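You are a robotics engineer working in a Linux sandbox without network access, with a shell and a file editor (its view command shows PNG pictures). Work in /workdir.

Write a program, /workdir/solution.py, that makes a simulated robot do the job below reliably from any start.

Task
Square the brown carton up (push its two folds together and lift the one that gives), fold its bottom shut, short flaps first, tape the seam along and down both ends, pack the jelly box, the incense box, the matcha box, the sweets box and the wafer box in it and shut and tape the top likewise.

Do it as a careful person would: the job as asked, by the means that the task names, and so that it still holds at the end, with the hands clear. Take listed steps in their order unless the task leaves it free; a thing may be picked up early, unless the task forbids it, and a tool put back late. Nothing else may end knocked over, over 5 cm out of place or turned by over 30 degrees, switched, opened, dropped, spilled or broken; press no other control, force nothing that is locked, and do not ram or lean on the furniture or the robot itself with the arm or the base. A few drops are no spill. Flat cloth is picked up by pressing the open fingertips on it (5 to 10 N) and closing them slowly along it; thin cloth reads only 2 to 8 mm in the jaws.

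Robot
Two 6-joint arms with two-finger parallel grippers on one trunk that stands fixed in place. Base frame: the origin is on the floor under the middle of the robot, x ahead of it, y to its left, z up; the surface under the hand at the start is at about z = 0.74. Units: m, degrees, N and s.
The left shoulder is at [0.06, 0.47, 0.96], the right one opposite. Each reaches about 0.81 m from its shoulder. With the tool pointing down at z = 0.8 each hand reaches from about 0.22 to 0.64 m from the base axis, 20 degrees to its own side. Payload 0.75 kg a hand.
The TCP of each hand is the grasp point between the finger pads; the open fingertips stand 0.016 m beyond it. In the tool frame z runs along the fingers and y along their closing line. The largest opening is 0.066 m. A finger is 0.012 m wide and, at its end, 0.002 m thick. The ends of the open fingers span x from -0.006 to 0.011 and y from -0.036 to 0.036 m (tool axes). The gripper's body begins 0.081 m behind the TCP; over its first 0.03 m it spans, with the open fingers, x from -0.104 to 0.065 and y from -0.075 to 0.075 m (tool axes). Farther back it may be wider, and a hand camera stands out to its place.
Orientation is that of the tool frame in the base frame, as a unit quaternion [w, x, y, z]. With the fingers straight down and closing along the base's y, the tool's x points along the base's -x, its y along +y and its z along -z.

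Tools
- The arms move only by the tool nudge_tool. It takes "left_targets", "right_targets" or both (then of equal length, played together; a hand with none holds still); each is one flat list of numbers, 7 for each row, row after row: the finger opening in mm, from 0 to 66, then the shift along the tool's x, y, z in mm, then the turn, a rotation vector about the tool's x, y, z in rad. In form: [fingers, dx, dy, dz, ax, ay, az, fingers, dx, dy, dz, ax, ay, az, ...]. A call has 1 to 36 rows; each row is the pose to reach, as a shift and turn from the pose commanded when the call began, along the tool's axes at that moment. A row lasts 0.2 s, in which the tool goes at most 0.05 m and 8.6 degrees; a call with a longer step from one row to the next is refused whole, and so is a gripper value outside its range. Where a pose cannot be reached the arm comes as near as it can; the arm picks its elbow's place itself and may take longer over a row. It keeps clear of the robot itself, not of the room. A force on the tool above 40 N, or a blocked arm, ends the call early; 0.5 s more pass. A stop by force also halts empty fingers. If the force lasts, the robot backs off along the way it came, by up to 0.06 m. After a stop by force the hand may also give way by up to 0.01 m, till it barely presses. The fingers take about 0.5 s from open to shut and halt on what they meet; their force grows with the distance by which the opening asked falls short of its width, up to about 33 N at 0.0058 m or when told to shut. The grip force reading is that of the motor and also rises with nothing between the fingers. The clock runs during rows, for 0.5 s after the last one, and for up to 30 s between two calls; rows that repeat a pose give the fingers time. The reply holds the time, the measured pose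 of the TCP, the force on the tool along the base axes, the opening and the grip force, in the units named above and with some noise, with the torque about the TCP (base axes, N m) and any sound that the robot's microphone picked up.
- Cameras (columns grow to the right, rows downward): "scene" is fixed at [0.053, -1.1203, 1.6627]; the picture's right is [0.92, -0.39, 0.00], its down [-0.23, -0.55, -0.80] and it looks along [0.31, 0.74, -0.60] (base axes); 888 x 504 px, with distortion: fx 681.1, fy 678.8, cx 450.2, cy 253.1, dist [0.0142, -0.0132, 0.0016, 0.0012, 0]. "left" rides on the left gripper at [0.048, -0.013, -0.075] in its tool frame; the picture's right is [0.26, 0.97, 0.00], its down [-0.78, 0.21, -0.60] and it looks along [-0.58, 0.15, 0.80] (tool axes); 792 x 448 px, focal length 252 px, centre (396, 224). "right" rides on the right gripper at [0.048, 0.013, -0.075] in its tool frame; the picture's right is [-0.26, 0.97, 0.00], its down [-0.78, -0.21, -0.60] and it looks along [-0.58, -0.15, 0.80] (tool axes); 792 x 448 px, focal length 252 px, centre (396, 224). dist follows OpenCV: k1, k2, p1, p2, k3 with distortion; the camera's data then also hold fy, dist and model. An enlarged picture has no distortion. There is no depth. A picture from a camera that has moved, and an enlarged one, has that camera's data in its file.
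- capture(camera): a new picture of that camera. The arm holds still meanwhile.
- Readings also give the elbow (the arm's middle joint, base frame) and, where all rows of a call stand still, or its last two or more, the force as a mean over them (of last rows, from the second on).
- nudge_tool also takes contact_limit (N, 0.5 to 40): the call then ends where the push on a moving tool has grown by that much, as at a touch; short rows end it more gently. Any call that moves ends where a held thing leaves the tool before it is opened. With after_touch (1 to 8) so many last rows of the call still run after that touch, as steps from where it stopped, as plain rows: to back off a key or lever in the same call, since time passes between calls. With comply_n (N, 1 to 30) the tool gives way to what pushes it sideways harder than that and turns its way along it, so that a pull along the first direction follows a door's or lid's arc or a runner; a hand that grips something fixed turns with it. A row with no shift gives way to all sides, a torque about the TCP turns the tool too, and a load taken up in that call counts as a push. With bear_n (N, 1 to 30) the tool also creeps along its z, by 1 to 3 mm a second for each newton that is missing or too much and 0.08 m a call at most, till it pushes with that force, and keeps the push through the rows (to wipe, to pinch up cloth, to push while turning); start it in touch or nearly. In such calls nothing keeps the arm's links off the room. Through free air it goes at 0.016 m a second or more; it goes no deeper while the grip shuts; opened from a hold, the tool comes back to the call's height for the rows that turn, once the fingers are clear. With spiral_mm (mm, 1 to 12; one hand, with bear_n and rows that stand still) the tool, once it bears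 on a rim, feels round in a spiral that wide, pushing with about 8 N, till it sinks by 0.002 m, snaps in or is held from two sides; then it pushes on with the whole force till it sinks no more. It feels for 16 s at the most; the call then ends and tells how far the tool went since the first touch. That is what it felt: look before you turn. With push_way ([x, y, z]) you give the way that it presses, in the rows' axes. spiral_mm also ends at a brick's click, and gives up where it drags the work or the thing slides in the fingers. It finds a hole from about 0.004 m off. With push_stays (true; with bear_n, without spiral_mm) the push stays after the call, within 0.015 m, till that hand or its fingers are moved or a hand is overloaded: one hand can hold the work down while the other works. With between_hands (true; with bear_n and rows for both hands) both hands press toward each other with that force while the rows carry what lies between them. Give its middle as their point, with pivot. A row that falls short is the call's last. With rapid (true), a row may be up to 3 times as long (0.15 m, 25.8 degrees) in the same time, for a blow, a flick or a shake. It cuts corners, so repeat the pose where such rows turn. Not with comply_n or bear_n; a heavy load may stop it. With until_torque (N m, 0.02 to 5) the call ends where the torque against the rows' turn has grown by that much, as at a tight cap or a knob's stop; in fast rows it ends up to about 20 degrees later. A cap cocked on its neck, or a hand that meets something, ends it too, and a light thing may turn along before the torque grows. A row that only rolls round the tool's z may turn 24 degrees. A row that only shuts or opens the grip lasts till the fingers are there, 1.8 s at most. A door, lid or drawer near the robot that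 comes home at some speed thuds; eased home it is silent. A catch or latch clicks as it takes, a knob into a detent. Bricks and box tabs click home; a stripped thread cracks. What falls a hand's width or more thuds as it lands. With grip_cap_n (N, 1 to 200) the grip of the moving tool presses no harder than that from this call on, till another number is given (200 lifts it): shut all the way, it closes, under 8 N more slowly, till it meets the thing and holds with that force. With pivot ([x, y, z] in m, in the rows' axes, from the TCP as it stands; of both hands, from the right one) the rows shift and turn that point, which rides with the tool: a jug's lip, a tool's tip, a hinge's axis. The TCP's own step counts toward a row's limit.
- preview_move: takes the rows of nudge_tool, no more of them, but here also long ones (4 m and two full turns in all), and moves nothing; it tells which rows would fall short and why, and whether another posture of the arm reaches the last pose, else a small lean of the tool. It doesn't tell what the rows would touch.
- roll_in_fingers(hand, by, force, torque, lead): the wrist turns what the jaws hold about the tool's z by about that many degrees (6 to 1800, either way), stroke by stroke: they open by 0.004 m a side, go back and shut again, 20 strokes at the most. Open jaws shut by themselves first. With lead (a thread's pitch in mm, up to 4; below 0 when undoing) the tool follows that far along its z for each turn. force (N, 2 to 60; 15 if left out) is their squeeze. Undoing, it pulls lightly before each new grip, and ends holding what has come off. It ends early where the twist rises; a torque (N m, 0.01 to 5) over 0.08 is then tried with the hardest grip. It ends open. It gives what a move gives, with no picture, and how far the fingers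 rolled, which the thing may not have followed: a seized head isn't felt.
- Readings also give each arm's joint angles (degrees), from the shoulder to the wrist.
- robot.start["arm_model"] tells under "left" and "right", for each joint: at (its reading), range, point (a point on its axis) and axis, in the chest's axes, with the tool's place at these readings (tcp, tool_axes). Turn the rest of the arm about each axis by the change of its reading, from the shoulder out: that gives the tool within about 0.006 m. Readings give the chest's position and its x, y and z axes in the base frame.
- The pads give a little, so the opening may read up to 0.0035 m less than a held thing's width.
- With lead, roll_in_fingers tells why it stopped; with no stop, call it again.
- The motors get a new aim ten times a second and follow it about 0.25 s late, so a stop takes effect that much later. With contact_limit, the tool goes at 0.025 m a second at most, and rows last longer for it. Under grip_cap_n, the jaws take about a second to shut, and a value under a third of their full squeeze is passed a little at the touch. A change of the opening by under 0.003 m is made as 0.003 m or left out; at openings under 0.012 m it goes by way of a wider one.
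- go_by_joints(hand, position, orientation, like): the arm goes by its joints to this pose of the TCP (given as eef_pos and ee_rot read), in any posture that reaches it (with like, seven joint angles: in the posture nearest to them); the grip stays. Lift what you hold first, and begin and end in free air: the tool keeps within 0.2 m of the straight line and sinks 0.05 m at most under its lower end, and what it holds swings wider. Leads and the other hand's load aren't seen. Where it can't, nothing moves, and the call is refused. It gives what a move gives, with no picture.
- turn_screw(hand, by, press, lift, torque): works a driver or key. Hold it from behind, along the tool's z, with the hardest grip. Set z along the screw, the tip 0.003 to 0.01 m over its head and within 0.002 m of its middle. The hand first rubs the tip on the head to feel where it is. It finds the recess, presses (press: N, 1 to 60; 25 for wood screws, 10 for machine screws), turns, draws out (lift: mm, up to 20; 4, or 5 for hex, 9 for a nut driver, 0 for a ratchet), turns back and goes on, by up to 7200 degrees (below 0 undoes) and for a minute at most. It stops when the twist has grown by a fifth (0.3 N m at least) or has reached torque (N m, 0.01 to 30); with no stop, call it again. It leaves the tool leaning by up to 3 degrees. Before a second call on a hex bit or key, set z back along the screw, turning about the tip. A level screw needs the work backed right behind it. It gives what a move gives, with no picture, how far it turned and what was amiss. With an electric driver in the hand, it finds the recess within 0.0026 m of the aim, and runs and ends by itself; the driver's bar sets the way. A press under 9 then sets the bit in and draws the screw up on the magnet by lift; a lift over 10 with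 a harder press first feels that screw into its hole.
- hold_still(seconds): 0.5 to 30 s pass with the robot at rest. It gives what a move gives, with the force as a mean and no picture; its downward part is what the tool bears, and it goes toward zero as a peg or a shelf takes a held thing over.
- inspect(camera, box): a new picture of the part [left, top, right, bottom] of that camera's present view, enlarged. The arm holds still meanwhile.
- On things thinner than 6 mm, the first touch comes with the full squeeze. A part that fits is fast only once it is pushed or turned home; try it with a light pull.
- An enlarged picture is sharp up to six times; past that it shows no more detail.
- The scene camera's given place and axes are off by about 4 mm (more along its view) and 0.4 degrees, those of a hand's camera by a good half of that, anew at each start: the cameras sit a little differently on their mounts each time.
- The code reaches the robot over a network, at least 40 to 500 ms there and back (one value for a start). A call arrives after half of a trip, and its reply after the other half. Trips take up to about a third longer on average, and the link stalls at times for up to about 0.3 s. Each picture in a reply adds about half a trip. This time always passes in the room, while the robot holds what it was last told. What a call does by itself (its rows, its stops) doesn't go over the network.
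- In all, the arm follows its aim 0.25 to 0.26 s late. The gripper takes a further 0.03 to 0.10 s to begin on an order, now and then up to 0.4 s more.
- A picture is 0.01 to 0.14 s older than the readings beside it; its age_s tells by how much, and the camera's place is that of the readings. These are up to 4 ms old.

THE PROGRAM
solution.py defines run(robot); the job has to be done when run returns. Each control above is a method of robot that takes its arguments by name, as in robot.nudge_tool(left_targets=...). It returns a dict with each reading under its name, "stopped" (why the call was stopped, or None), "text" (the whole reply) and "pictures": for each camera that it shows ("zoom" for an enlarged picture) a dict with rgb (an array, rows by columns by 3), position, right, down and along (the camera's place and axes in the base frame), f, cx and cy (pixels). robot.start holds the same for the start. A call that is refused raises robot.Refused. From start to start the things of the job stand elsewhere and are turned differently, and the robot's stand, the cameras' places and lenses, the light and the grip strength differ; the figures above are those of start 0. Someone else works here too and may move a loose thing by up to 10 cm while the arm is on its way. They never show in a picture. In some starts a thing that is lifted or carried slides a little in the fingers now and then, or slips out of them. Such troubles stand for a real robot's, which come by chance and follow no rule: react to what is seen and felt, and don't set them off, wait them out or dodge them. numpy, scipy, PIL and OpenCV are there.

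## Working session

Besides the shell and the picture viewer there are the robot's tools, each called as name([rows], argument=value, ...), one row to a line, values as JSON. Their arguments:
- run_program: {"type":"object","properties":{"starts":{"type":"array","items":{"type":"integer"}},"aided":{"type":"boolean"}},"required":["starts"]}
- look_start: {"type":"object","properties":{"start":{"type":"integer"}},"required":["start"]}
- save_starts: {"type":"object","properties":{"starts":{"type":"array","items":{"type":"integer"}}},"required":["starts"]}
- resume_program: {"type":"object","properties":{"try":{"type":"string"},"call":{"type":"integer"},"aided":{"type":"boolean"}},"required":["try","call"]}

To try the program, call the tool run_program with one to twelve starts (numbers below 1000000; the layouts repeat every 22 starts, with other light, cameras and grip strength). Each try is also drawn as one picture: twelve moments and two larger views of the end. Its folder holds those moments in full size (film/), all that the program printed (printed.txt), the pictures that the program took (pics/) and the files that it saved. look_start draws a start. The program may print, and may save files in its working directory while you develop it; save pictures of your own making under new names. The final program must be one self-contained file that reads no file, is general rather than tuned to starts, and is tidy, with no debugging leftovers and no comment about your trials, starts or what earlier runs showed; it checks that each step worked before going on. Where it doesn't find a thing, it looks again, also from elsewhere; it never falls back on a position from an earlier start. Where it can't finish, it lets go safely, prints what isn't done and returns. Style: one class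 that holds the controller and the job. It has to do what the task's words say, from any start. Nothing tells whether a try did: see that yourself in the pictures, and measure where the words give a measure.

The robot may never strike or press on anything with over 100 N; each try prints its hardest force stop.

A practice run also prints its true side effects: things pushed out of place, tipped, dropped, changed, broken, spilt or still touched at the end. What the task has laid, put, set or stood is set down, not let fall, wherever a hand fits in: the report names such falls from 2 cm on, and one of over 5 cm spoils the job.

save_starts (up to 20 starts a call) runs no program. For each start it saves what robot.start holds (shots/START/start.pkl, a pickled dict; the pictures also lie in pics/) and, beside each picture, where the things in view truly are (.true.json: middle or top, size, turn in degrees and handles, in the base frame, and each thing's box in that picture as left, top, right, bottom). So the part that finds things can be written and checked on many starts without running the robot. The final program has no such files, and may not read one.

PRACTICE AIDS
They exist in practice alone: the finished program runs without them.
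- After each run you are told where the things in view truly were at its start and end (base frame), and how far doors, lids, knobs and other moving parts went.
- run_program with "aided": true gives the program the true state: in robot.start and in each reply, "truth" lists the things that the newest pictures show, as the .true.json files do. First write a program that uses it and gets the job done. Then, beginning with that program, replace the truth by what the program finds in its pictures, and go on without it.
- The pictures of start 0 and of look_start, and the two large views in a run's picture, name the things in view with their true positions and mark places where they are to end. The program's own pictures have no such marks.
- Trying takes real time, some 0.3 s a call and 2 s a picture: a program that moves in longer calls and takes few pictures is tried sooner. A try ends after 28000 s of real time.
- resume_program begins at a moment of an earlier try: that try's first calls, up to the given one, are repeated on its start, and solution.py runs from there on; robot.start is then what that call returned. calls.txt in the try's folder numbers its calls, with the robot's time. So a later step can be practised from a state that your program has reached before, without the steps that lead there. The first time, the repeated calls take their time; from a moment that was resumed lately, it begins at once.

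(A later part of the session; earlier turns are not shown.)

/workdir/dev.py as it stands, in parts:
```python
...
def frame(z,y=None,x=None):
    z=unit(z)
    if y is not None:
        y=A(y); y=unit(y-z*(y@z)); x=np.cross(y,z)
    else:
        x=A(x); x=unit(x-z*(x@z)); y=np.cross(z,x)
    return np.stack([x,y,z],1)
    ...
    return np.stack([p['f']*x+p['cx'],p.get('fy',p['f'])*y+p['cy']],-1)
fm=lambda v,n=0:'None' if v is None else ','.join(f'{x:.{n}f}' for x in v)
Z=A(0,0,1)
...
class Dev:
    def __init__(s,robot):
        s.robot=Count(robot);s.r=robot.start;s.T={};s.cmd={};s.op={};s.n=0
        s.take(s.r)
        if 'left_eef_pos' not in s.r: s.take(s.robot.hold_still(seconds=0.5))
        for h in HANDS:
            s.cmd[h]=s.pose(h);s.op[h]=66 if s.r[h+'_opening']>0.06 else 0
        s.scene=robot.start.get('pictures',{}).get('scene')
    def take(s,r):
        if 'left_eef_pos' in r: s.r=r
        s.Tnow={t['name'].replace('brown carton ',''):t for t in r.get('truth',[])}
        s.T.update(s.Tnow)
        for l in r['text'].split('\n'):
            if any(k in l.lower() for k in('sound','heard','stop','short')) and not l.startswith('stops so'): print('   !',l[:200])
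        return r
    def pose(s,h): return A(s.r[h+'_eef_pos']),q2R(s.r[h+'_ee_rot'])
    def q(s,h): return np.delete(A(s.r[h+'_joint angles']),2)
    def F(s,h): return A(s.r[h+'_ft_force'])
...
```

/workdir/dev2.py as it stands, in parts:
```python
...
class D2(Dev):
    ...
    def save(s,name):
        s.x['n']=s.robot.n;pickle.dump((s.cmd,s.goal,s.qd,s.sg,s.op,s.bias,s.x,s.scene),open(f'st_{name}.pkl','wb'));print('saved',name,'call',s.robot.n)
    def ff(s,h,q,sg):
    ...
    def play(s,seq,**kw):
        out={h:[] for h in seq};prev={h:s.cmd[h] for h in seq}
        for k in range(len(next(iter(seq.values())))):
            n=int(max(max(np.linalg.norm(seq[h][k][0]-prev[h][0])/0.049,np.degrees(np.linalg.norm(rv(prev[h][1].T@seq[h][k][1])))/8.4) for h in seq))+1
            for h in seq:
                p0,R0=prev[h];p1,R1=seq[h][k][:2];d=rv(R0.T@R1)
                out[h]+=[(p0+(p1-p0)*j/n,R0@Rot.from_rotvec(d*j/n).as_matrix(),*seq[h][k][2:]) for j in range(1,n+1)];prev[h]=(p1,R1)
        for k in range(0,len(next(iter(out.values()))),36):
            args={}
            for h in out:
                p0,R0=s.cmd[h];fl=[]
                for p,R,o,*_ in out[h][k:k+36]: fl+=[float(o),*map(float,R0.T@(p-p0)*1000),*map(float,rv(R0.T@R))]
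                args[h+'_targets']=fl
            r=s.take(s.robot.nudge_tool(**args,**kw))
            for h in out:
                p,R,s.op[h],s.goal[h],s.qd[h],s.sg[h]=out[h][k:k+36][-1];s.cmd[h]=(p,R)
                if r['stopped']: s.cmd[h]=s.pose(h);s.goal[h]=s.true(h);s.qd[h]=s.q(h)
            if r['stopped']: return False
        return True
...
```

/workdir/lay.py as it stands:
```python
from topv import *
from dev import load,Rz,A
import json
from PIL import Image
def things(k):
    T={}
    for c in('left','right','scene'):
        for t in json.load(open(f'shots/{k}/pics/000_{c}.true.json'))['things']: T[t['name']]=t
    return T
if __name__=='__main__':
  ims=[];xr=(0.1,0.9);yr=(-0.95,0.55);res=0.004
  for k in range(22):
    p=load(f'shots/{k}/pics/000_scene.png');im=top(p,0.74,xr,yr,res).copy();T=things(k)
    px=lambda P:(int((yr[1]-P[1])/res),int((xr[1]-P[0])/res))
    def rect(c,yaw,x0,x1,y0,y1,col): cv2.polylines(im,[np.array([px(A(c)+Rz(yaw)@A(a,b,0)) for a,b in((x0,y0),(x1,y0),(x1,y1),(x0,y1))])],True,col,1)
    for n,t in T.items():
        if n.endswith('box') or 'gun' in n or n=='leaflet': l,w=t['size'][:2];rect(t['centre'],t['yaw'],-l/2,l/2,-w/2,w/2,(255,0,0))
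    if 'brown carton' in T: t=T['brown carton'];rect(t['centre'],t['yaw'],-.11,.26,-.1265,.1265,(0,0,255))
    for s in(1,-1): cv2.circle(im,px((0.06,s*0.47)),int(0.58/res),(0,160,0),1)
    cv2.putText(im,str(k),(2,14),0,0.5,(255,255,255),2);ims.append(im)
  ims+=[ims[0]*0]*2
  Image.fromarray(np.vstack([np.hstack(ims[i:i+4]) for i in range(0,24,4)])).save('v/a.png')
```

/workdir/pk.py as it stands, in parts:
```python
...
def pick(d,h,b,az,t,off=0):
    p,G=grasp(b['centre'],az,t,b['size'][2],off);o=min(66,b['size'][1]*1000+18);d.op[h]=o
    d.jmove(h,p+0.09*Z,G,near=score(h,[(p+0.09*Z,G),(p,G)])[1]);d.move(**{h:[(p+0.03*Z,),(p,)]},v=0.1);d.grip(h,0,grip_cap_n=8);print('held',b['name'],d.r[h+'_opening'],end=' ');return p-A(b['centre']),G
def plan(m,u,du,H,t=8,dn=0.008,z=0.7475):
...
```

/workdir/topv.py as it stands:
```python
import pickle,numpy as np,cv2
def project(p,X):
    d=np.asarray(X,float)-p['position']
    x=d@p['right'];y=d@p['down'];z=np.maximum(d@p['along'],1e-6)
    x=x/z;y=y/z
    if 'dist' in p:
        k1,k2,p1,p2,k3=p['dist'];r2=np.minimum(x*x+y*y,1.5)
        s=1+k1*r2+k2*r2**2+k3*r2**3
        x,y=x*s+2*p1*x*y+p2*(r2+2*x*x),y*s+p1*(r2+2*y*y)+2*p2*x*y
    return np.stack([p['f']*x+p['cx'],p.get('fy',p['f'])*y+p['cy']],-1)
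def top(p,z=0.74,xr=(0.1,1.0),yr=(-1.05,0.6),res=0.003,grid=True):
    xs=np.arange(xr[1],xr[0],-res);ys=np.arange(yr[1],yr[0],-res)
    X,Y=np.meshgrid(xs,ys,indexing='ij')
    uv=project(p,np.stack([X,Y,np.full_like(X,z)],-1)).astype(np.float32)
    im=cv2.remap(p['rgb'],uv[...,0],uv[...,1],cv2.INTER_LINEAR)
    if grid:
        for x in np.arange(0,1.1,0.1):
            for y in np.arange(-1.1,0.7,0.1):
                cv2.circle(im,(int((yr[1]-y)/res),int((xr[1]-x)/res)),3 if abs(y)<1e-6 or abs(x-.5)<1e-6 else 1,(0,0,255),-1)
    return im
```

View /workdir/v/a.png

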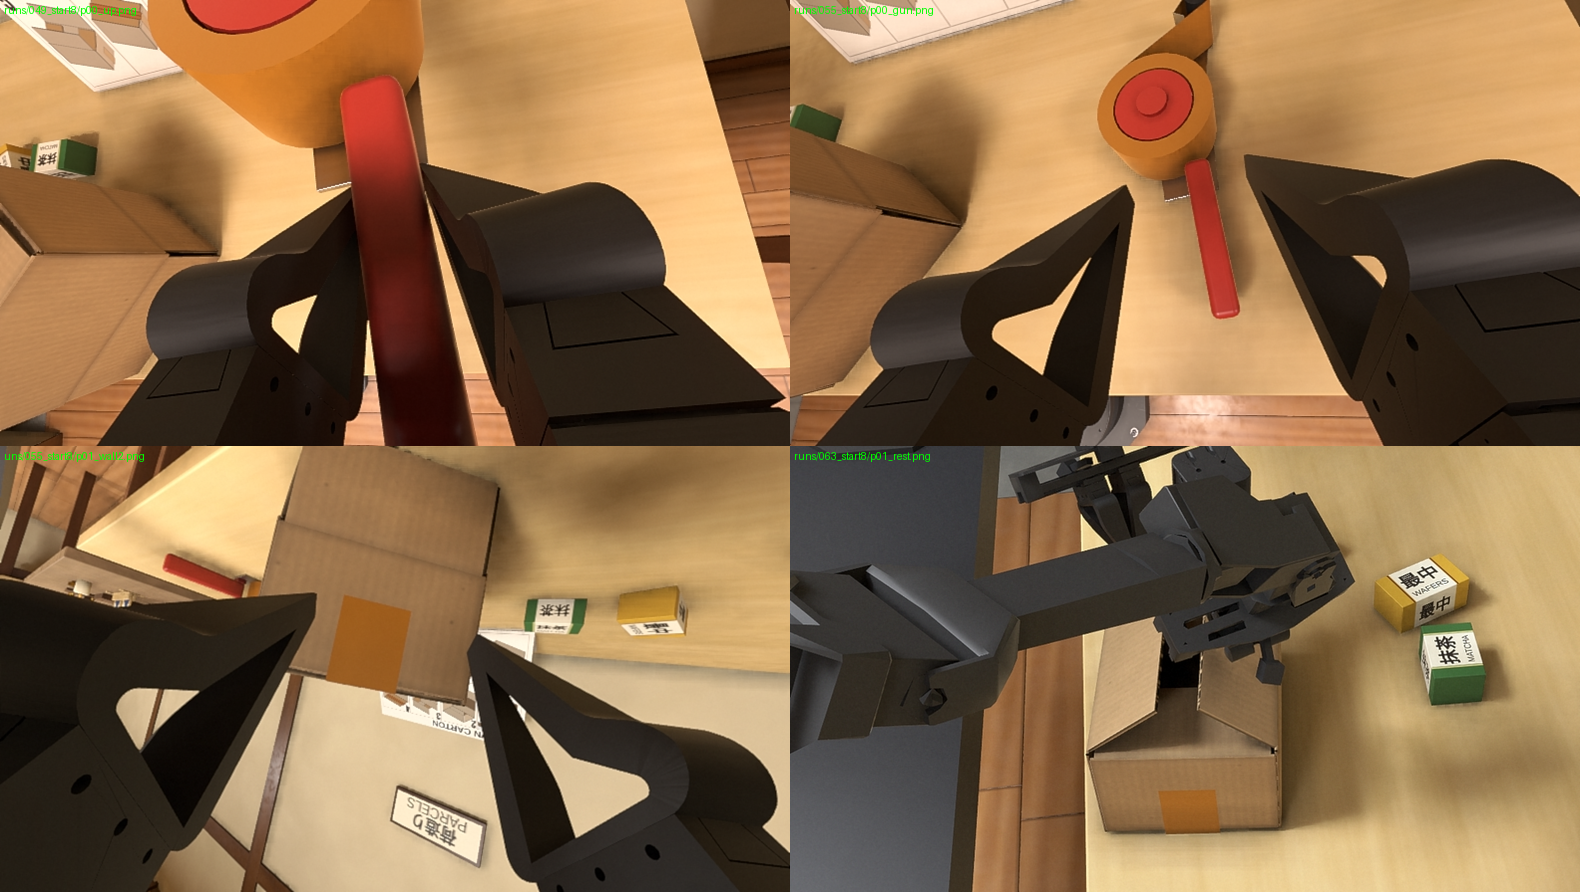

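```bash
mkdir -p /workdir/src && cd /workdir/src && cat > a_geometry.py <<'EOF'
"""Square up a carton, shut and tape its bottom, pack five boxes, shut and tape its top.

Lengths are in metres and angles in degrees. A pose is a 4 x 4 matrix in the base frame.
"""
import functools
import heapq
import itertools
import math
from types import SimpleNamespace

import cv2
import numpy as np
from scipy.ndimage import gaussian_filter1d
from scipy.optimize import least_squares
from scipy.spatial import cKDTree
from scipy.spatial.transform import Rotation

X, Y, Z = np.eye(3)
TABLE = 0.74


# ---------------------------------------------------------------- geometry

def vec(*values):
    return np.array(values, float)


def norm(v):
    return math.sqrt(np.dot(v, v))


def unit(v):
    return v / norm(v)


def cross(a, b):
    return vec(a[1] * b[2] - a[2] * b[1], a[2] * b[0] - a[0] * b[2], a[0] * b[1] - a[1] * b[0])


def sin(angle):
    return math.sin(math.radians(angle))


def cos(angle):
    return math.cos(math.radians(angle))


def wrap(angle, period=360):
    return (angle + period / 2) % period - period / 2


def heading(angle):
    return vec(cos(angle), sin(angle), 0)


def bearing(v):
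    return math.degrees(math.atan2(v[1], v[0]))


def spin(rotation_vector):
    return cv2.Rodrigues(np.radians(rotation_vector))[0]


def spin_of(rotation):
    return np.degrees(cv2.Rodrigues(np.ascontiguousarray(rotation))[0].ravel())


def about_y(angle):
    c, s = cos(angle), sin(angle)
    return np.array([[c, 0, s], [0, 1, 0], [-s, 0, c]])


def about_z(angle):
    c, s = cos(angle), sin(angle)
    return np.array([[c, -s, 0], [s, c, 0], [0, 0, 1]])


def axes(z, x):
    """The rotation with this z axis whose x axis is nearest to the given one."""
    z = unit(z)
    x = unit(x - z * (x @ z))
    return np.array([x, cross(z, x), z]).T


def leaning(side, tilt):
    """Fingers down, with the hand tilted toward the level direction on which its camera is."""
    return axes(-Z * cos(tilt) - side * sin(tilt), side * cos(tilt) - Z * sin(tilt))


def pose(position, rotation=np.eye(3)):
    result = np.eye(4)
    result[:3, :3], result[:3, 3] = rotation, position
    return result


def level(x, y, yaw, z=TABLE):
    return pose((x, y, z), about_z(yaw))


def inverse(frame):
    return pose(-frame[:3, 3] @ frame[:3, :3], frame[:3, :3].T)


def apply(frame, points):
    return points @ frame[:3, :3].T + frame[:3, 3]


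def shifted(frame, shift):
    return pose(frame[:3, 3] + shift, frame[:3, :3])


def tips_at(point, rotation, beyond=0.014):
    """The tool pose that has the finger tips at this point."""
    return pose(point - rotation[:, 2] * beyond, rotation)


def offset(a, b):
    """The shift and the turn from pose a to pose b, along the axes of a."""
    return (b[:3, 3] - a[:3, 3]) @ a[:3, :3], spin_of(a[:3, :3].T @ b[:3, :3])


def between(a, b, count):
    """So many evenly spaced poses after a, ending with b."""
    shift, turn = offset(a, b)
    return [a @ pose(shift * k / count, spin(turn * k / count)) for k in range(1, count + 1)]


def steps(a, b, shift_step, turn_step):
    shift, turn = offset(a, b)
    return max(1, math.ceil(max(norm(shift) / shift_step, norm(turn) / turn_step) - 1e-6))


# ---------------------------------------------------------------- the arms

HANDS = ('left', 'right')
OTHER = {'left': 'right', 'right': 'left'}
SIDE = {'left': -1, 'right': 1}
SHOULDER = {'left': vec(0.06, 0.47, 0.96), 'right': vec(0.06, -0.47, 0.96)}
UPPER_ARM, FOREARM, HAND_LENGTH = vec(0.0596, 0, 0.3), 0.3, 0.1998
LOWER_LIMITS = vec(-175, -104, 2, -175, -105, -175)
UPPER_LIMITS = vec(175, 70, 178, 175, 126, 175)
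JOINT_FRICTION = vec(0.13, 0.8, 0.38, 0.12, 0.18, 0.2)
HOME = vec(0, -25, 115, 0, 85, 0)
WIDE = 0.066


def links(hand, joints):
    """The frames of the upper arm, the forearm and the tool."""
    side = SIDE[hand]
    upper = about_z(side * joints[0]) @ about_y(joints[1])
    fore = upper @ about_y(joints[2])
    tool = fore @ about_z(side * joints[3]) @ about_y(joints[4]) @ about_z(side * joints[5])
    elbow = SHOULDER[hand] + upper @ UPPER_ARM
    tcp = elbow + fore[:, 2] * FOREARM + tool[:, 2] * HAND_LENGTH
    return pose(SHOULDER[hand], upper), pose(elbow, fore), pose(tcp, tool)


def solve(hand, tool):
    """Both postures of the wrist for a tool pose, or none if it is too far away."""
    side, upper = SIDE[hand], norm(UPPER_ARM)
    wrist = tool[:3, 3] - tool[:3, 2] * HAND_LENGTH - SHOULDER[hand]
    c = (wrist @ wrist - upper ** 2 - FOREARM ** 2) / (2 * upper * FOREARM)
    if abs(c) > 1:
        return []
    bend, crank = math.degrees(math.acos(c)), bearing(UPPER_ARM[::-2])
    waist = bearing(wrist)
    shoulder = (bearing((wrist[2], norm(wrist[:2]))) - crank
                - bearing((upper + FOREARM * c, FOREARM * sin(bend))))
    m = (about_z(waist) @ about_y(shoulder + bend + crank)).T @ tool[:3, :3]
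    roll, pitch = bearing(m[:2, 2]), bearing((m[2, 2], norm(m[:2, 2])))
    twist = bearing((-m[2, 0], m[2, 1]))
    return [vec(side * waist, shoulder, bend + crank, wrap(side * roll + half), sign * pitch,
                wrap(side * twist + half)) for sign, half in ((1, 0), (-1, 180))]


def slack(hand, joints):
    """How far a posture is from the joints' ends and the robot's body; 2 mm count as a degree."""
    wrist = apply(links(hand, joints)[1], FOREARM * Z)
    radius = norm((wrist - SHOULDER[hand])[:2])
    room = min(max(wrist[0] - 0.22, wrist[2] - 0.885), max(radius - 0.26, wrist[2] - 0.95),
               radius - 0.1)
    return min((joints - LOWER_LIMITS).min(), (UPPER_LIMITS - joints).min(), joints[2] - 25,
               room * 500)


def sag(hand, joints):
    """How far each joint gives under the arm's own weight."""
    upper, fore, tool = (frame[:3, :3] for frame in links(hand, joints))
    side, weight = SIDE[hand], tool[:, 2] - 0.17 * tool[:, 0]
    loads = ((upper[:, 1], 0.2 * weight + 0.65 * fore[:, 2] + 0.95 * upper @ unit(UPPER_ARM)),
             (upper[:, 1], 0.1 * weight + 0.38 * fore[:, 2]),
             (side * fore[:, 2], 0.43 * weight),
             (fore @ about_z(side * joints[3])[:, 1], 0.22 * weight),
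             (side * tool[:, 2], 0.3 * weight))
    return vec(0, *(cross(lever, -Z) @ axis for axis, lever in loads))


def lattice(near, far, counts):
    """Points that fill the solid between two rectangles (z, x0, x1, y0, y1), given in mm."""
    layers = np.linspace(near, far, counts[2]) / 1000
    return np.array([(x, y, z) for z, x0, x1, y0, y1 in layers
                     for x in np.linspace(x0, x1, counts[0])
                     for y in np.linspace(y0, y1, counts[1])])


@functools.lru_cache(None)
def hand_hulls(hand, opening):
    """The convex pieces of a hand in its tool frame: fingers, rail, bracket, camera, wrist."""
    gap, camera = opening * 500, 13 * SIDE[hand]
    finger = lattice((16, -3, 9, gap, gap + 2.5), (-58, -29, 29, gap + 7, gap + 33), (2, 2, 8))
    root = lattice((-58, -29, 29, gap + 7, gap + 33), (-80, -29, 29, gap + 7, gap + 41), (2, 2, 2))
    return [finger, finger * (1, -1, 1), root, root * (1, -1, 1),
            lattice((-78, -22, 22, -75, 75), (-110, -22, 22, -75, 75), (2, 7, 2)),
            lattice((-95, -104, -20, -26, 26), (-130, -104, -20, -26, 26), (4, 2, 2)),
            lattice((-72, 42, 65, camera - 14, camera + 14), (-110, 20, 65, -27, 27), (2, 2, 2)),
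            lattice((-110, -35, 35, -35, 35), (-220, -35, 35, -35, 35), (2, 2, 4))]


UPPER_ARM_HULL = lattice((0, -35, 35, -45, 45), (330, -35, 90, -45, 45), (2, 2, 8))
FOREARM_HULL = lattice((0, -35, 35, -45, 45), (300, -30, 30, -35, 35), (2, 2, 8))


# ---------------------------------------------------------------- the things
# A shape is a list of parts. A part is a block, or a disc if it is round, around its pose.

def part(frame, size, colour=None, round_=False):
    return SimpleNamespace(pose=frame, size=tuple(size), colour=colour, round=round_)


def placed(frame, shape):
    return [part(frame @ p.pose, p.size, p.colour, p.round) for p in shape]


def outline_points(shape, count=2):
    grid = np.array(list(itertools.product(np.linspace(-0.5, 0.5, count), repeat=3)))
    return np.concatenate([apply(p.pose, grid * p.size) for p in shape])


def envelope(frame, shape):
    """The smallest block along the axes of the frame that holds the shape."""
    points = apply(inverse(frame), outline_points(shape))
    low, high = points.min(0), points.max(0)
    return part(frame @ pose((low + high) / 2), high - low)


def distance(points, shape):
    """How far the nearest of the points is outside the shape."""
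    return min((float((np.abs(apply(inverse(p.pose), points)) - np.divide(p.size, 2)).max(1).min())
                for p in shape), default=1.0)


LENGTH, WIDTH, BOARD, FLAP = 0.22, 0.15, 0.0035, 0.076
LONG_HINGE, SHORT_HINGE = 0.0505, 0.0465
FLAT = 2.0


def carton_shape(corner=90.0, flaps=(0,) * 8):
    """The carton around its middle: x along it, z toward the first four flaps.

    The walls go round from the one at -y; corner is the angle between the first two.
    A flap's angle is 0 when it goes straight on from its wall and 90 when it is shut.
    """
    slant = heading(corner) * WIDTH / 2
    folds = [a * X * LENGTH / 2 + b * slant for a, b in ((-1, -1), (1, -1), (1, 1), (-1, 1))]
    walls, lids = [], [[], []]
    for k in range(4):
        start, end = folds[k], folds[(k + 1) % 4]
        along, length = unit(end - start), norm(end - start)
        inward, hinge = cross(Z, along), SHORT_HINGE if k % 2 else LONG_HINGE
        middle = (start + end) / 2
        walls.append(part(pose(middle - inward * BOARD / 2, axes(inward, along)),
                          (length, 2 * hinge, BOARD), 'carton'))
        for end_index, up in enumerate((Z, -Z)):
            angle = flaps[4 * end_index + k]
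            out, face = up * cos(angle) + inward * sin(angle), inward * cos(angle) - up * sin(angle)
            centre = middle + up * hinge + out * FLAP / 2 - face * BOARD / 2
            lids[end_index].append(part(pose(centre, axes(face, along)),
                                        (length - 0.007, FLAP, BOARD), 'carton'))
    return walls + lids[0] + lids[1]


def lying(x, y, yaw, corner):
    """The carton's frame when it lies on its first wall, whose middle is at x, y."""
    slant = heading(corner) * WIDTH / 2
    return level(x, y, yaw) @ pose((slant[0], 0, slant[1] + BOARD), axes(-Y, X))


BOXES = {'jelly': (0.110, 0.042, 0.032), 'incense': (0.100, 0.038, 0.028),
         'matcha': (0.075, 0.050, 0.038), 'sweets': (0.070, 0.048, 0.032),
         'wafer': (0.085, 0.050, 0.036)}
EOF
cat > b_control.py <<'EOF'


class Packer:
    """The controller of both arms and their cameras, and the job."""

    def __init__(self, robot):
        self.robot = robot
        self.reply = robot.start
        self.random = np.random.default_rng(0)
        self.things = {}
        self.arms = {}
        for hand in HANDS:
            joints, camera = self.read_joints(hand), robot.start['pictures'][hand]
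            self.arms[hand] = SimpleNamespace(
                joints=joints, rub=np.zeros(6), command=None, opening=WIDE, load=[],
                errors=np.zeros(18), mount=inverse(self.read_tool(hand)) @ camera_frame(camera))

    # ------------------------------------------------------------ readings and kinematics

    def read_joints(self, hand):
        return np.delete(vec(*self.reply[hand + '_joint angles']), 2)

    def read_tool(self, hand):
        rotation = Rotation.from_quat(np.roll(self.reply[hand + '_ee_rot'], -1)).as_matrix()
        return pose(self.reply[hand + '_eef_pos'], rotation)

    def read_opening(self, hand):
        return self.reply[hand + '_opening']

    @staticmethod
    def base_error(hand, errors):
        return pose(SHOULDER[hand] + errors[9:12], spin(errors[6:9])) @ pose(-SHOULDER[hand])

    def true_tool(self, hand, joints, errors=None):
        """Where the tool truly is when the joints read like this."""
        errors = self.arms[hand].errors if errors is None else errors
        return self.base_error(hand, errors) @ links(hand, joints + errors[:6])[2]

    def aim(self, hand):
        return self.true_tool(hand, self.arms[hand].joints)

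    def tool(self, hand):
        joints = self.read_joints(hand)
        return self.true_tool(hand, joints) @ inverse(links(hand, joints)[2]) @ self.read_tool(hand)

    def postures(self, hand, tool):
        errors = self.arms[hand].errors
        return [joints - errors[:6]
                for joints in solve(hand, inverse(self.base_error(hand, errors)) @ tool)]

    def trace(self, hand, joints, poses):
        """The postures that follow the poses from this one on, or None where there is a break."""
        path = []
        for tool in poses:
            options = self.postures(hand, tool)
            if not options:
                return None
            nearest = min(options, key=lambda option: np.abs(option - joints).max())
            if np.abs(nearest - joints).max() > 70 or slack(hand, nearest) < 0:
                return None
            joints = nearest
            path.append(joints)
        return path

    def entry(self, hand, way):
        """The slack along a way of poses and the posture in which it is best begun."""
        poses = way[:1] + [tool for a, b in zip(way, way[1:])
                           for tool in between(a, b, steps(a, b, 0.02, 7))]
        options = []
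        for joints in self.postures(hand, way[0]):
            path = self.trace(hand, joints, poses)
            if path:
                least = min(min(slack(hand, q), abs(q[4])) for q in path)
                travel = np.abs(joints - self.arms[hand].joints).max()
                options.append((min(least, 12) - travel / 60, least, joints))
        return max(options, key=lambda option: option[0])[1:] if options else (-1, None)

    # ------------------------------------------------------------ motion

    def call(self, control, **arguments):
        try:
            reply = getattr(self.robot, control)(**arguments)
        except self.robot.Refused as refusal:
            raise RuntimeError(f'{control} was refused: {refusal}') from refusal
        if 'left_eef_pos' in reply:
            self.reply = reply
        return reply

    def wait(self, seconds):
        self.call('hold_still', seconds=seconds)

    @staticmethod
    def command_for(hand, joints, rub):
        """The posture to ask for, so that the soft joints come to rest in the given one."""
        return joints - sag(hand, joints) + rub * JOINT_FRICTION

    def lose_track(self, hand):
        """After a stop the robot holds the measured pose instead of the one asked for."""
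        arm = self.arms[hand]
        arm.joints, arm.command = self.read_joints(hand), None

    def jump(self, hand, joints):
        """Go to a posture by the joints, which also ties the commanded pose down again."""
        arm = self.arms[hand]
        rub = np.clip(arm.rub + (joints - arm.joints) / 0.15, -1, 1)
        asked = self.command_for(hand, joints, rub)
        command = links(hand, asked)[2]
        reply = self.call('go_by_joints', hand=hand, position=command[:3, 3].tolist(),
                          orientation=np.roll(Rotation.from_matrix(command[:3, :3]).as_quat(),
                                              1).tolist(),
                          like=np.insert(asked, 2, 0).tolist())
        if reply['stopped']:
            self.lose_track(hand)
            raise RuntimeError(f'the {hand} arm was stopped: {reply["stopped"]}')
        arm.joints, arm.rub, arm.command = joints, rub, command

    def play(self, paths, **options):
        """Run through equally long lists of postures, a row of 0.2 s for each."""
        rows, last, rubs = [], {}, {}
        for hand in paths:
            arm = self.arms[hand]
            last[hand] = (arm.joints, self.read_tool(hand) if arm.command is None else arm.command)
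            rubs[hand] = arm.rub
        begin = {hand: last[hand][1] for hand in paths}
        for postures in zip(*paths.values()):
            commands = {}
            for hand, joints in zip(paths, postures):
                rubs[hand] = np.clip(rubs[hand] + (joints - last[hand][0]) / 0.15, -1, 1)
                commands[hand] = links(hand, self.command_for(hand, joints, rubs[hand]))[2]
            count = max(steps(last[hand][1], commands[hand], 0.048, 8.3) for hand in paths)
            rows += zip(*(between(last[hand][1], commands[hand], count) for hand in paths))
            last = {hand: (joints, commands[hand]) for hand, joints in zip(paths, postures)}
        for first in range(0, len(rows), 36):
            targets = {}
            for hand, poses in zip(paths, zip(*rows[first:first + 36])):
                targets[hand + '_targets'] = [
                    float(value) for shift, turn in (offset(begin[hand], tool) for tool in poses)
                    for value in (self.arms[hand].opening * 1000, *shift * 1000, *np.radians(turn))]
                begin[hand] = poses[-1]
            reply = self.call('nudge_tool', **targets, **options)
            if reply['stopped']:
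                for hand in paths:
                    self.lose_track(hand)
                raise RuntimeError(f'the move was stopped: {reply["stopped"]}')
        for hand in paths:
            arm = self.arms[hand]
            arm.joints, arm.rub = last[hand][0], rubs[hand]
            arm.command = None if arm.command is None else last[hand][1]
            if f'{hand} hand out of reach' in reply['text']:
                self.lose_track(hand)

    def follow(self, ways, speed=0.12, turn=30, hold=0):
        """Move the hands together in straight lines through their lists of poses."""
        ways = {hand: [self.aim(hand)] + list(way) for hand, way in ways.items()}
        counts = np.max([[steps(a, b, speed * 0.2, turn * 0.2) for a, b in zip(way, way[1:])]
                         for way in ways.values()], axis=0)
        paths = {}
        for hand, way in ways.items():
            poses = [tool for a, b, count in zip(way, way[1:], counts)
                     for tool in between(a, b, count)]
            path = self.trace(hand, self.arms[hand].joints, poses)
            if path is None:
                raise RuntimeError(f'the {hand} hand cannot reach {way[-1][:3, 3].round(3)}')
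            paths[hand] = path + path[-1:] * hold
        self.play(paths)

    def move(self, hand, *way, **options):
        self.follow({hand: way}, **options)

    def shift(self, hand, by, **options):
        self.move(hand, shifted(self.aim(hand), by), **options)

    def grip(self, hand, opening, **options):
        self.arms[hand].opening = opening
        self.play({hand: [self.arms[hand].joints] * 3}, **options)
        return self.read_opening(hand)

    # ------------------------------------------------------------ ways through free air

    def hulls(self, hand, joints, opening):
        upper, fore, _ = links(hand, joints)
        tool = self.true_tool(hand, joints)
        return ([apply(upper, UPPER_ARM_HULL), apply(fore, FOREARM_HULL)]
                + [apply(tool, hull) for hull in hand_hulls(hand, round(opening, 3))])

    def arm_points(self, hand, joints):
        arm = self.arms[hand]
        load = placed(self.true_tool(hand, joints), arm.load)
        return np.concatenate(self.hulls(hand, joints, arm.opening)
                              + [outline_points([p], 4) for p in load])

    def obstacles(self, *ignored):
        return [p for name, shape in self.things.items() if name not in ignored for p in shape]

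    def room_for(self, hand):
        """A function that tells how much room the arm has in a posture."""
        other = cKDTree(self.arm_points(OTHER[hand], self.arms[OTHER[hand]].joints))
        obstacles = self.obstacles()

        def room(joints):
            points = self.arm_points(hand, joints)
            return min(points[:, 2].min() - TABLE, distance(points, obstacles),
                       other.query(points, distance_upper_bound=0.1)[0].min() - 0.025,
                       slack(hand, joints) / 250)
        return room

    def joint_line(self, hand, a, b):
        """Postures from a to b, close enough for one row each."""
        count = math.ceil(max(np.abs(b - a)[3:].max() / 8, np.abs(b - a)[:3].sum() / 6, 1))
        return list(np.linspace(a, b, count + 1)[1:])

    def route(self, hand, goal):
        """The corners of a short way to the goal posture that touches nothing."""
        start, room = self.arms[hand].joints, self.room_for(hand)
        ends = [(self.true_tool(hand, joints), room(joints)) for joints in (start, goal)]

        def is_free(joints):
            place = self.true_tool(hand, joints)[:3, 3]
            return room(joints) >= min(0.02, *(has - 0.003 + 0.15 * norm(place - tool[:3, 3])
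                                               for tool, has in ends))

        nodes = [start, goal]
        for joints, (tool, _) in zip((start, goal), ends):
            inward = unit((SHOULDER[hand] - tool[:3, 3]) * (1, 1, 0))
            for by in (0.06 * Z, 0.14 * Z, 0.1 * Z + 0.08 * inward, 0.22 * Z + 0.15 * inward,
                       -0.08 * tool[:3, 2]):
                nodes += self.trace(hand, joints, [shifted(tool, by)]) or []
            nodes += [np.r_[joints[0], HOME[1:3], joints[3:]], np.r_[HOME[:3], joints[3:]]]
        nodes += [start + (goal - start) * self.random.uniform()
                  + self.random.normal((0, -20, 0, 0, 0, 0), 20) for _ in range(25)]
        queue, reached = [(0.0, 0.0, (0,))], set()
        weights = vec(1, 1, 1, 0.5, 0.6, 0.3)
        while queue:
            _, cost, trail = heapq.heappop(queue)
            here = nodes[trail[-1]]
            if trail[-1] in reached or len(trail) > 1 and not all(
                    map(is_free, reversed(self.joint_line(hand, nodes[trail[-2]], here)))):
                continue
            if trail[-1] == 1:
                return [nodes[k] for k in trail]
            reached.add(trail[-1])
            for k in set(range(len(nodes))) - reached:
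                further = cost + norm((nodes[k] - here) * weights) + 5
                heapq.heappush(queue, (further + norm((goal - nodes[k]) * weights), further,
                                       trail + (k,)))
        raise RuntimeError(f'there is no free way for the {hand} arm')

    def travel(self, hand, goal, opening=None):
        """Go through free air to a posture. Only a move by the joints passes a straight wrist."""
        arm = self.arms[hand]
        arm.opening = arm.opening if opening is None else opening
        corners, path = self.route(hand, goal), []
        for a, b in zip(corners, corners[1:]):
            if a[4] * b[4] > 0 and min(abs(a[4]), abs(b[4])) > 10 and arm.command is not None:
                path += self.joint_line(hand, a, b)
                continue
            if path:
                self.play({hand: path})
                path = []
            self.jump(hand, b)
        if path or opening is not None:
            self.play({hand: path + [goal]})
        if np.abs(self.read_joints(hand) - goal).max() > 8 or arm.command is None:
            self.lose_track(hand)
            self.jump(hand, goal)

    def enter(self, ways, opening=None):
        """Bring each hand to the first pose of its way, in a posture that can follow the way."""
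        postures = {hand: self.entry(hand, way)[1] for hand, way in ways.items()}
        for hand, joints in postures.items():
            if joints is None:
                raise RuntimeError(f'the way from {ways[hand][0][:3, 3].round(3)} is out of '
                                   f'reach for the {hand} hand')
        for hand, joints in postures.items():
            self.travel(hand, joints, opening)

    def go_home(self, *hands):
        for hand in hands:
            if np.abs(self.arms[hand].joints - HOME).max() > 1:
                self.travel(hand, HOME)

    # ------------------------------------------------------------ cameras

    def true_camera(self, hand, joints, given, errors=None):
        """Where a hand's camera truly is, from the place that the robot gives for it."""
        errors = self.arms[hand].errors if errors is None else errors
        return (self.true_tool(hand, joints, errors) @ inverse(links(hand, joints)[2]) @ given
                @ pose(errors[15:], spin(errors[12:15])))

    def picture(self, camera):
        """A new picture, with the camera's true place and the arms masked out."""
        shot = self.call('capture', camera=camera)['pictures'][camera]
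        view = SimpleNamespace(
            name=camera, given=camera_frame(shot), pose=camera_frame(shot), rgb=shot['rgb'],
            focal=vec(shot['f'], shot.get('fy', shot['f'])), centre=vec(shot['cx'], shot['cy']),
            dist=shot.get('dist'))
        if camera in HANDS:
            view.joints = self.read_joints(camera)
            view.pose = self.true_camera(camera, view.joints, view.given)
        hulls = []
        for hand in HANDS:
            pieces = self.hulls(hand, self.read_joints(hand), max(self.read_opening(hand), 0))
            hulls += pieces[:6] if hand == camera else pieces
        return develop(view, hulls)

    def viewpoints(self, hand, target, way, pitch, reach, spread=1.0, count=60):
        """Free postures in which the camera looks at the target, each with its distance from
        the wish to look toward the bearing way, down by pitch and from so far away."""
        mount, room, found = self.arms[hand].mount, self.room_for(hand), []
        sight = axes(vec(0, -0.48, 1), X)
        for _ in range(count * 30):
            miss = self.random.normal(0, spread, 3)
            down = min(pitch + 8 * miss[1], 89)
            ray = heading(way + 15 * miss[0]) * cos(down) - Z * sin(down)
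            eye = target - ray * reach * (1 + 0.07 * miss[2])
            camera = pose(eye, axes(ray, heading(self.random.uniform(0, 360))) @ sight.T)
            found += [(norm(miss), joints) for joints in self.postures(hand, camera @ inverse(mount))
                      if abs(joints[4]) > 15 and slack(hand, joints) > 6 and room(joints) > 0.024]
            if len(found) >= count:
                break
        return found

    def look(self, hand, target, way, pitch, reach, spread=1.0):
        """Take a picture of the target with a hand's camera."""
        arm = self.arms[hand]
        options = (self.viewpoints(hand, target, way, pitch, reach, spread)
                   or self.viewpoints(hand, target, way, pitch, reach * 1.3, 3.0))
        if not options:
            raise RuntimeError(f'the {hand} hand finds no place from which to look')
        _, joints = min(options, key=lambda o: o[0] / spread + np.abs(o[1] - arm.joints).max() / 60)
        self.travel(hand, joints, None if arm.load else WIDE)
        return self.picture(hand)
EOF
cat > a_vision.py <<'EOF'


# ---------------------------------------------------------------- pictures

def camera_frame(shot):
    return pose(shot['position'], np.array([shot['right'], shot['down'], shot['along']]).T)


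def pixels(view, local):
    """Where points, given in the camera's frame, fall in the picture."""
    flat = local[..., :2] / np.maximum(local[..., 2:], 1e-3)
    if view.dist is not None:
        squared = np.minimum((flat * flat).sum(-1, keepdims=True), 1.5)
        flat = flat * (1 + view.dist[0] * squared + view.dist[1] * squared ** 2)
    return flat * view.focal + view.centre


def project(view, points):
    return pixels(view, apply(inverse(view.pose), points))


def sample(image, places):
    """The image's values at these pixel places, not a number outside of it."""
    flat = places.reshape(-1, 2).astype(np.float32) - 0.5
    grid = np.resize(flat, (len(flat) // 1000 + 1, 1000, 2))
    values = cv2.remap(image, grid, None, cv2.INTER_LINEAR, borderValue=(math.nan,) * 4)
    return values.reshape((-1,) + image.shape[2:])[:len(flat)].reshape(
        places.shape[:-1] + image.shape[2:])


def develop(view, hulls):
    """Add the logarithm of the picture to the view, blanked where the hulls cover it."""
    mask = np.zeros(view.rgb.shape[:2], np.uint8)
    for hull in hulls:
        local = apply(inverse(view.pose), hull)
        local = local[local[:, 2] > 0.008]
        if len(local) > 2:
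            corners = np.clip(pixels(view, local), -5000, 5000).astype(np.int32)
            cv2.fillConvexPoly(mask, cv2.convexHull(corners), 1)
    view.log = np.log(view.rgb.astype(np.float32) + 6)
    view.log[cv2.dilate(mask, np.ones((9, 9), np.uint8)) > 0] = math.nan
    return view
EOF
cat > /workdir/build.sh <<'EOF'
#!/bin/bash
cd /workdir/src && cat a_geometry.py a_vision.py b_control.py $(ls [c-z]_*.py 2>/dev/null) > /workdir/prog.py
EOF
chmod +x /workdir/build.sh; /workdir/build.sh
cat > /workdir/lab.py <<'EOF'
"dev harness: logs calls, pictures and truth around prog.Packer"
import sys,pickle,time,glob,traceback
sys.path.insert(0,'/workdir')
from prog import *
import prog
np.set_printoptions(precision=4,suppress=True,linewidth=170)
fm=lambda v,n=0:'None' if v is None else ','.join(f'{x:.{n}f}' for x in np.ravel(v))
class Lab(Packer):
    quiet=False
    def __init__(s,robot,state=None):
        if state:
            r,t=state.split(':');s.__dict__.update(pickle.load(open(glob.glob(f'/workdir/runs/{r}_*/st_{t}.pkl')[0],'rb')));s.robot=robot
        else:
            s.n=0;s.T={};s.now={};s.k=0;s.note(robot.start);super().__init__(robot)
    def note(s,r):
        if 'truth' in r: s.now={t['name'].replace('brown carton ',''):t for t in r['truth']};s.T.update(s.now)
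        for l in r['text'].split('\n'):
            if any(k in l.lower() for k in('sound','heard','stop','short')) and not l.startswith('stops so') and not(s.quiet and set(l.replace(',','').split()[1:])=={'rip'}): print(f'   !{s.n}',l[:170])
    def call(s,control,**a):
        s.n+=1;r=super().call(control,**a);s.note(r);return r
    def picture(s,camera):
        v=super().picture(camera);d={k:x for k,x in vars(v).items() if k in('name','given','pose','rgb','focal','centre','dist','joints')}
        d['mask']=np.packbits(np.isnan(v.log[...,0]));d['truth']=dict(s.T);d['now']=list(s.now);d['call']=s.n;d['tag']=getattr(s,'tag','')
        pickle.dump(d,open(f'v{s.n:04d}_{camera}.pkl','wb'));return v
    def save(s,name):
        pickle.dump({k:v for k,v in vars(s).items() if k!='robot'},open(f'st_{name}.pkl','wb'));print(f'[{name} call {s.n} t={s.reply["clock"]:.0f}]')
def loadv(f):
    d=pickle.load(open(f,'rb'));v=SimpleNamespace(**d);v.log=np.log(v.rgb.astype(np.float32)+6);v.log[np.unpackbits(v.mask)[:v.log[...,0].size].reshape(v.log.shape[:2])>0]=np.nan;v.file=f;return v
def views(run,pat='*'): return [loadv(f) for f in sorted(glob.glob(f'/workdir/runs/{run}_*/v{pat}.pkl'))]
class Fake:
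    "kinematic stand-in for the robot"
    class Refused(Exception): pass
    def __init__(s,k):
        s.start=pickle.load(open(f'/workdir/shots/{k}/start.pkl','rb'));s.r={k:v for k,v in s.start.items() if k!='pictures'};s.r['text']='';s.t=0
        s.q={h:np.delete(vec(*s.r[h+'_joint angles']),2) for h in HANDS};s.mount={h:inverse(links(h,s.q[h])[2])@camera_frame(s.start['pictures'][h]) for h in HANDS}
    def out(s):
        for h in HANDS:
            q=s.q[h]+sag(h,s.q[h]);T=links(h,q)[2];s.r[h+'_joint angles']=list(np.insert(q,2,0));s.r[h+'_eef_pos']=list(T[:3,3]);s.r[h+'_ee_rot']=list(np.roll(Rotation.from_matrix(T[:3,:3]).as_quat(),1))
        s.r['clock']=s.t;return dict(s.r)
    def go_by_joints(s,hand,position,orientation,like): q=np.delete(vec(*like),2);s.t+=1+np.abs(q-s.q[hand]).max()/45;s.q[hand]=q;return s.out()
    def hold_still(s,seconds): s.t+=seconds;return s.out()
    def nudge_tool(s,**a):
        for h in HANDS:
            if h+'_targets' in a:
                T=links(h,s.q[h])[2];rows=np.reshape(a[h+'_targets'],(-1,7))
                for r in rows: s.q[h]=min(solve(h,T@pose(r[1:4]/1000,spin(np.degrees(r[4:])))),key=lambda q:np.abs(q-s.q[h]).max())
                s.r[h+'_opening']=r[0]/1000
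        s.t+=0.2*len(rows)+0.8;return s.out()
    def capture(s,camera):
        p=dict(s.start['pictures'][camera])
        if camera in HANDS: T=links(camera,s.q[camera]+sag(camera,s.q[camera]))[2]@s.mount[camera];p.update(position=T[:3,3],right=T[:3,0],down=T[:3,1],along=T[:3,2])
        return dict(pictures={camera:p},text='')
EOF
cd /workdir && cat > solution.py <<'EOF'
import sys;sys.path.insert(0,'/workdir')
from lab import *
def run(robot):
    s=Lab(robot);t0=time.time()
    s.things['low']=[part(level(0.5,-0.2,0,0.77),(0.6,1.4,0.1))];s.things['card']=[part(level(0.8,-0.25,0,0.87),(0.36,1.0,0.27))]
    s.go_home('left','right');s.tag='scene';s.picture('scene')
    b=s.T.get('brown carton');c=vec(*b['centre'])+0.075*heading(b['yaw']) if b else vec(*s.T['back wall']['centre'])
    s.tag='cal'
    for h in HANDS:
        way=bearing(c-SHOULDER[h]);opts=[q for _,q in s.viewpoints(h,c,way,55,0.4,2.5,120)];ch=[min(opts,key=lambda q:np.abs(q-HOME).max())]
        while len(ch)<10: ch.append(max(opts,key=lambda q:min(norm((q-p)*(2,2,2,1,1.5,0.5)) for p in ch)))
        while ch:
            q=ch.pop(int(np.argmin([np.abs(q-s.arms[h].joints).max() for q in ch])));s.travel(h,q);s.picture(h)
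        s.tag='survey'
        for t,p in ([((0.4,0.1),60),((0.55,0),55),((0.4,-0.1),55)] if h=='left' else [((0.5,-0.6),65),((0.55,-0.15),50)]):
            t=vec(*t,0.76);s.look(h,t,bearing(t-SHOULDER[h]),p,0.38)
        s.tag='cal';s.go_home(h)
    print(s.n,s.reply['clock'],time.time()-t0)
EOF
mkdir -p /tmp/dry && cd /tmp/dry && cat > t.py <<'EOF'
import sys;sys.path.insert(0,'/workdir')
from solution import *
from lay import things
import os;os.chdir('/workdir');T={k:things(k) for k in(0,2,5)};os.chdir('/tmp/dry')
for k in T:
    r=Fake(k);r.start['truth']=list(T[k].values());run(r)
EOF
python3 t.py
```

```text
60 150.39849836535112 0.7457802295684814
58 140.35106257288413 0.7226607799530029
61 144.56706108353154 0.6828005313873291
```

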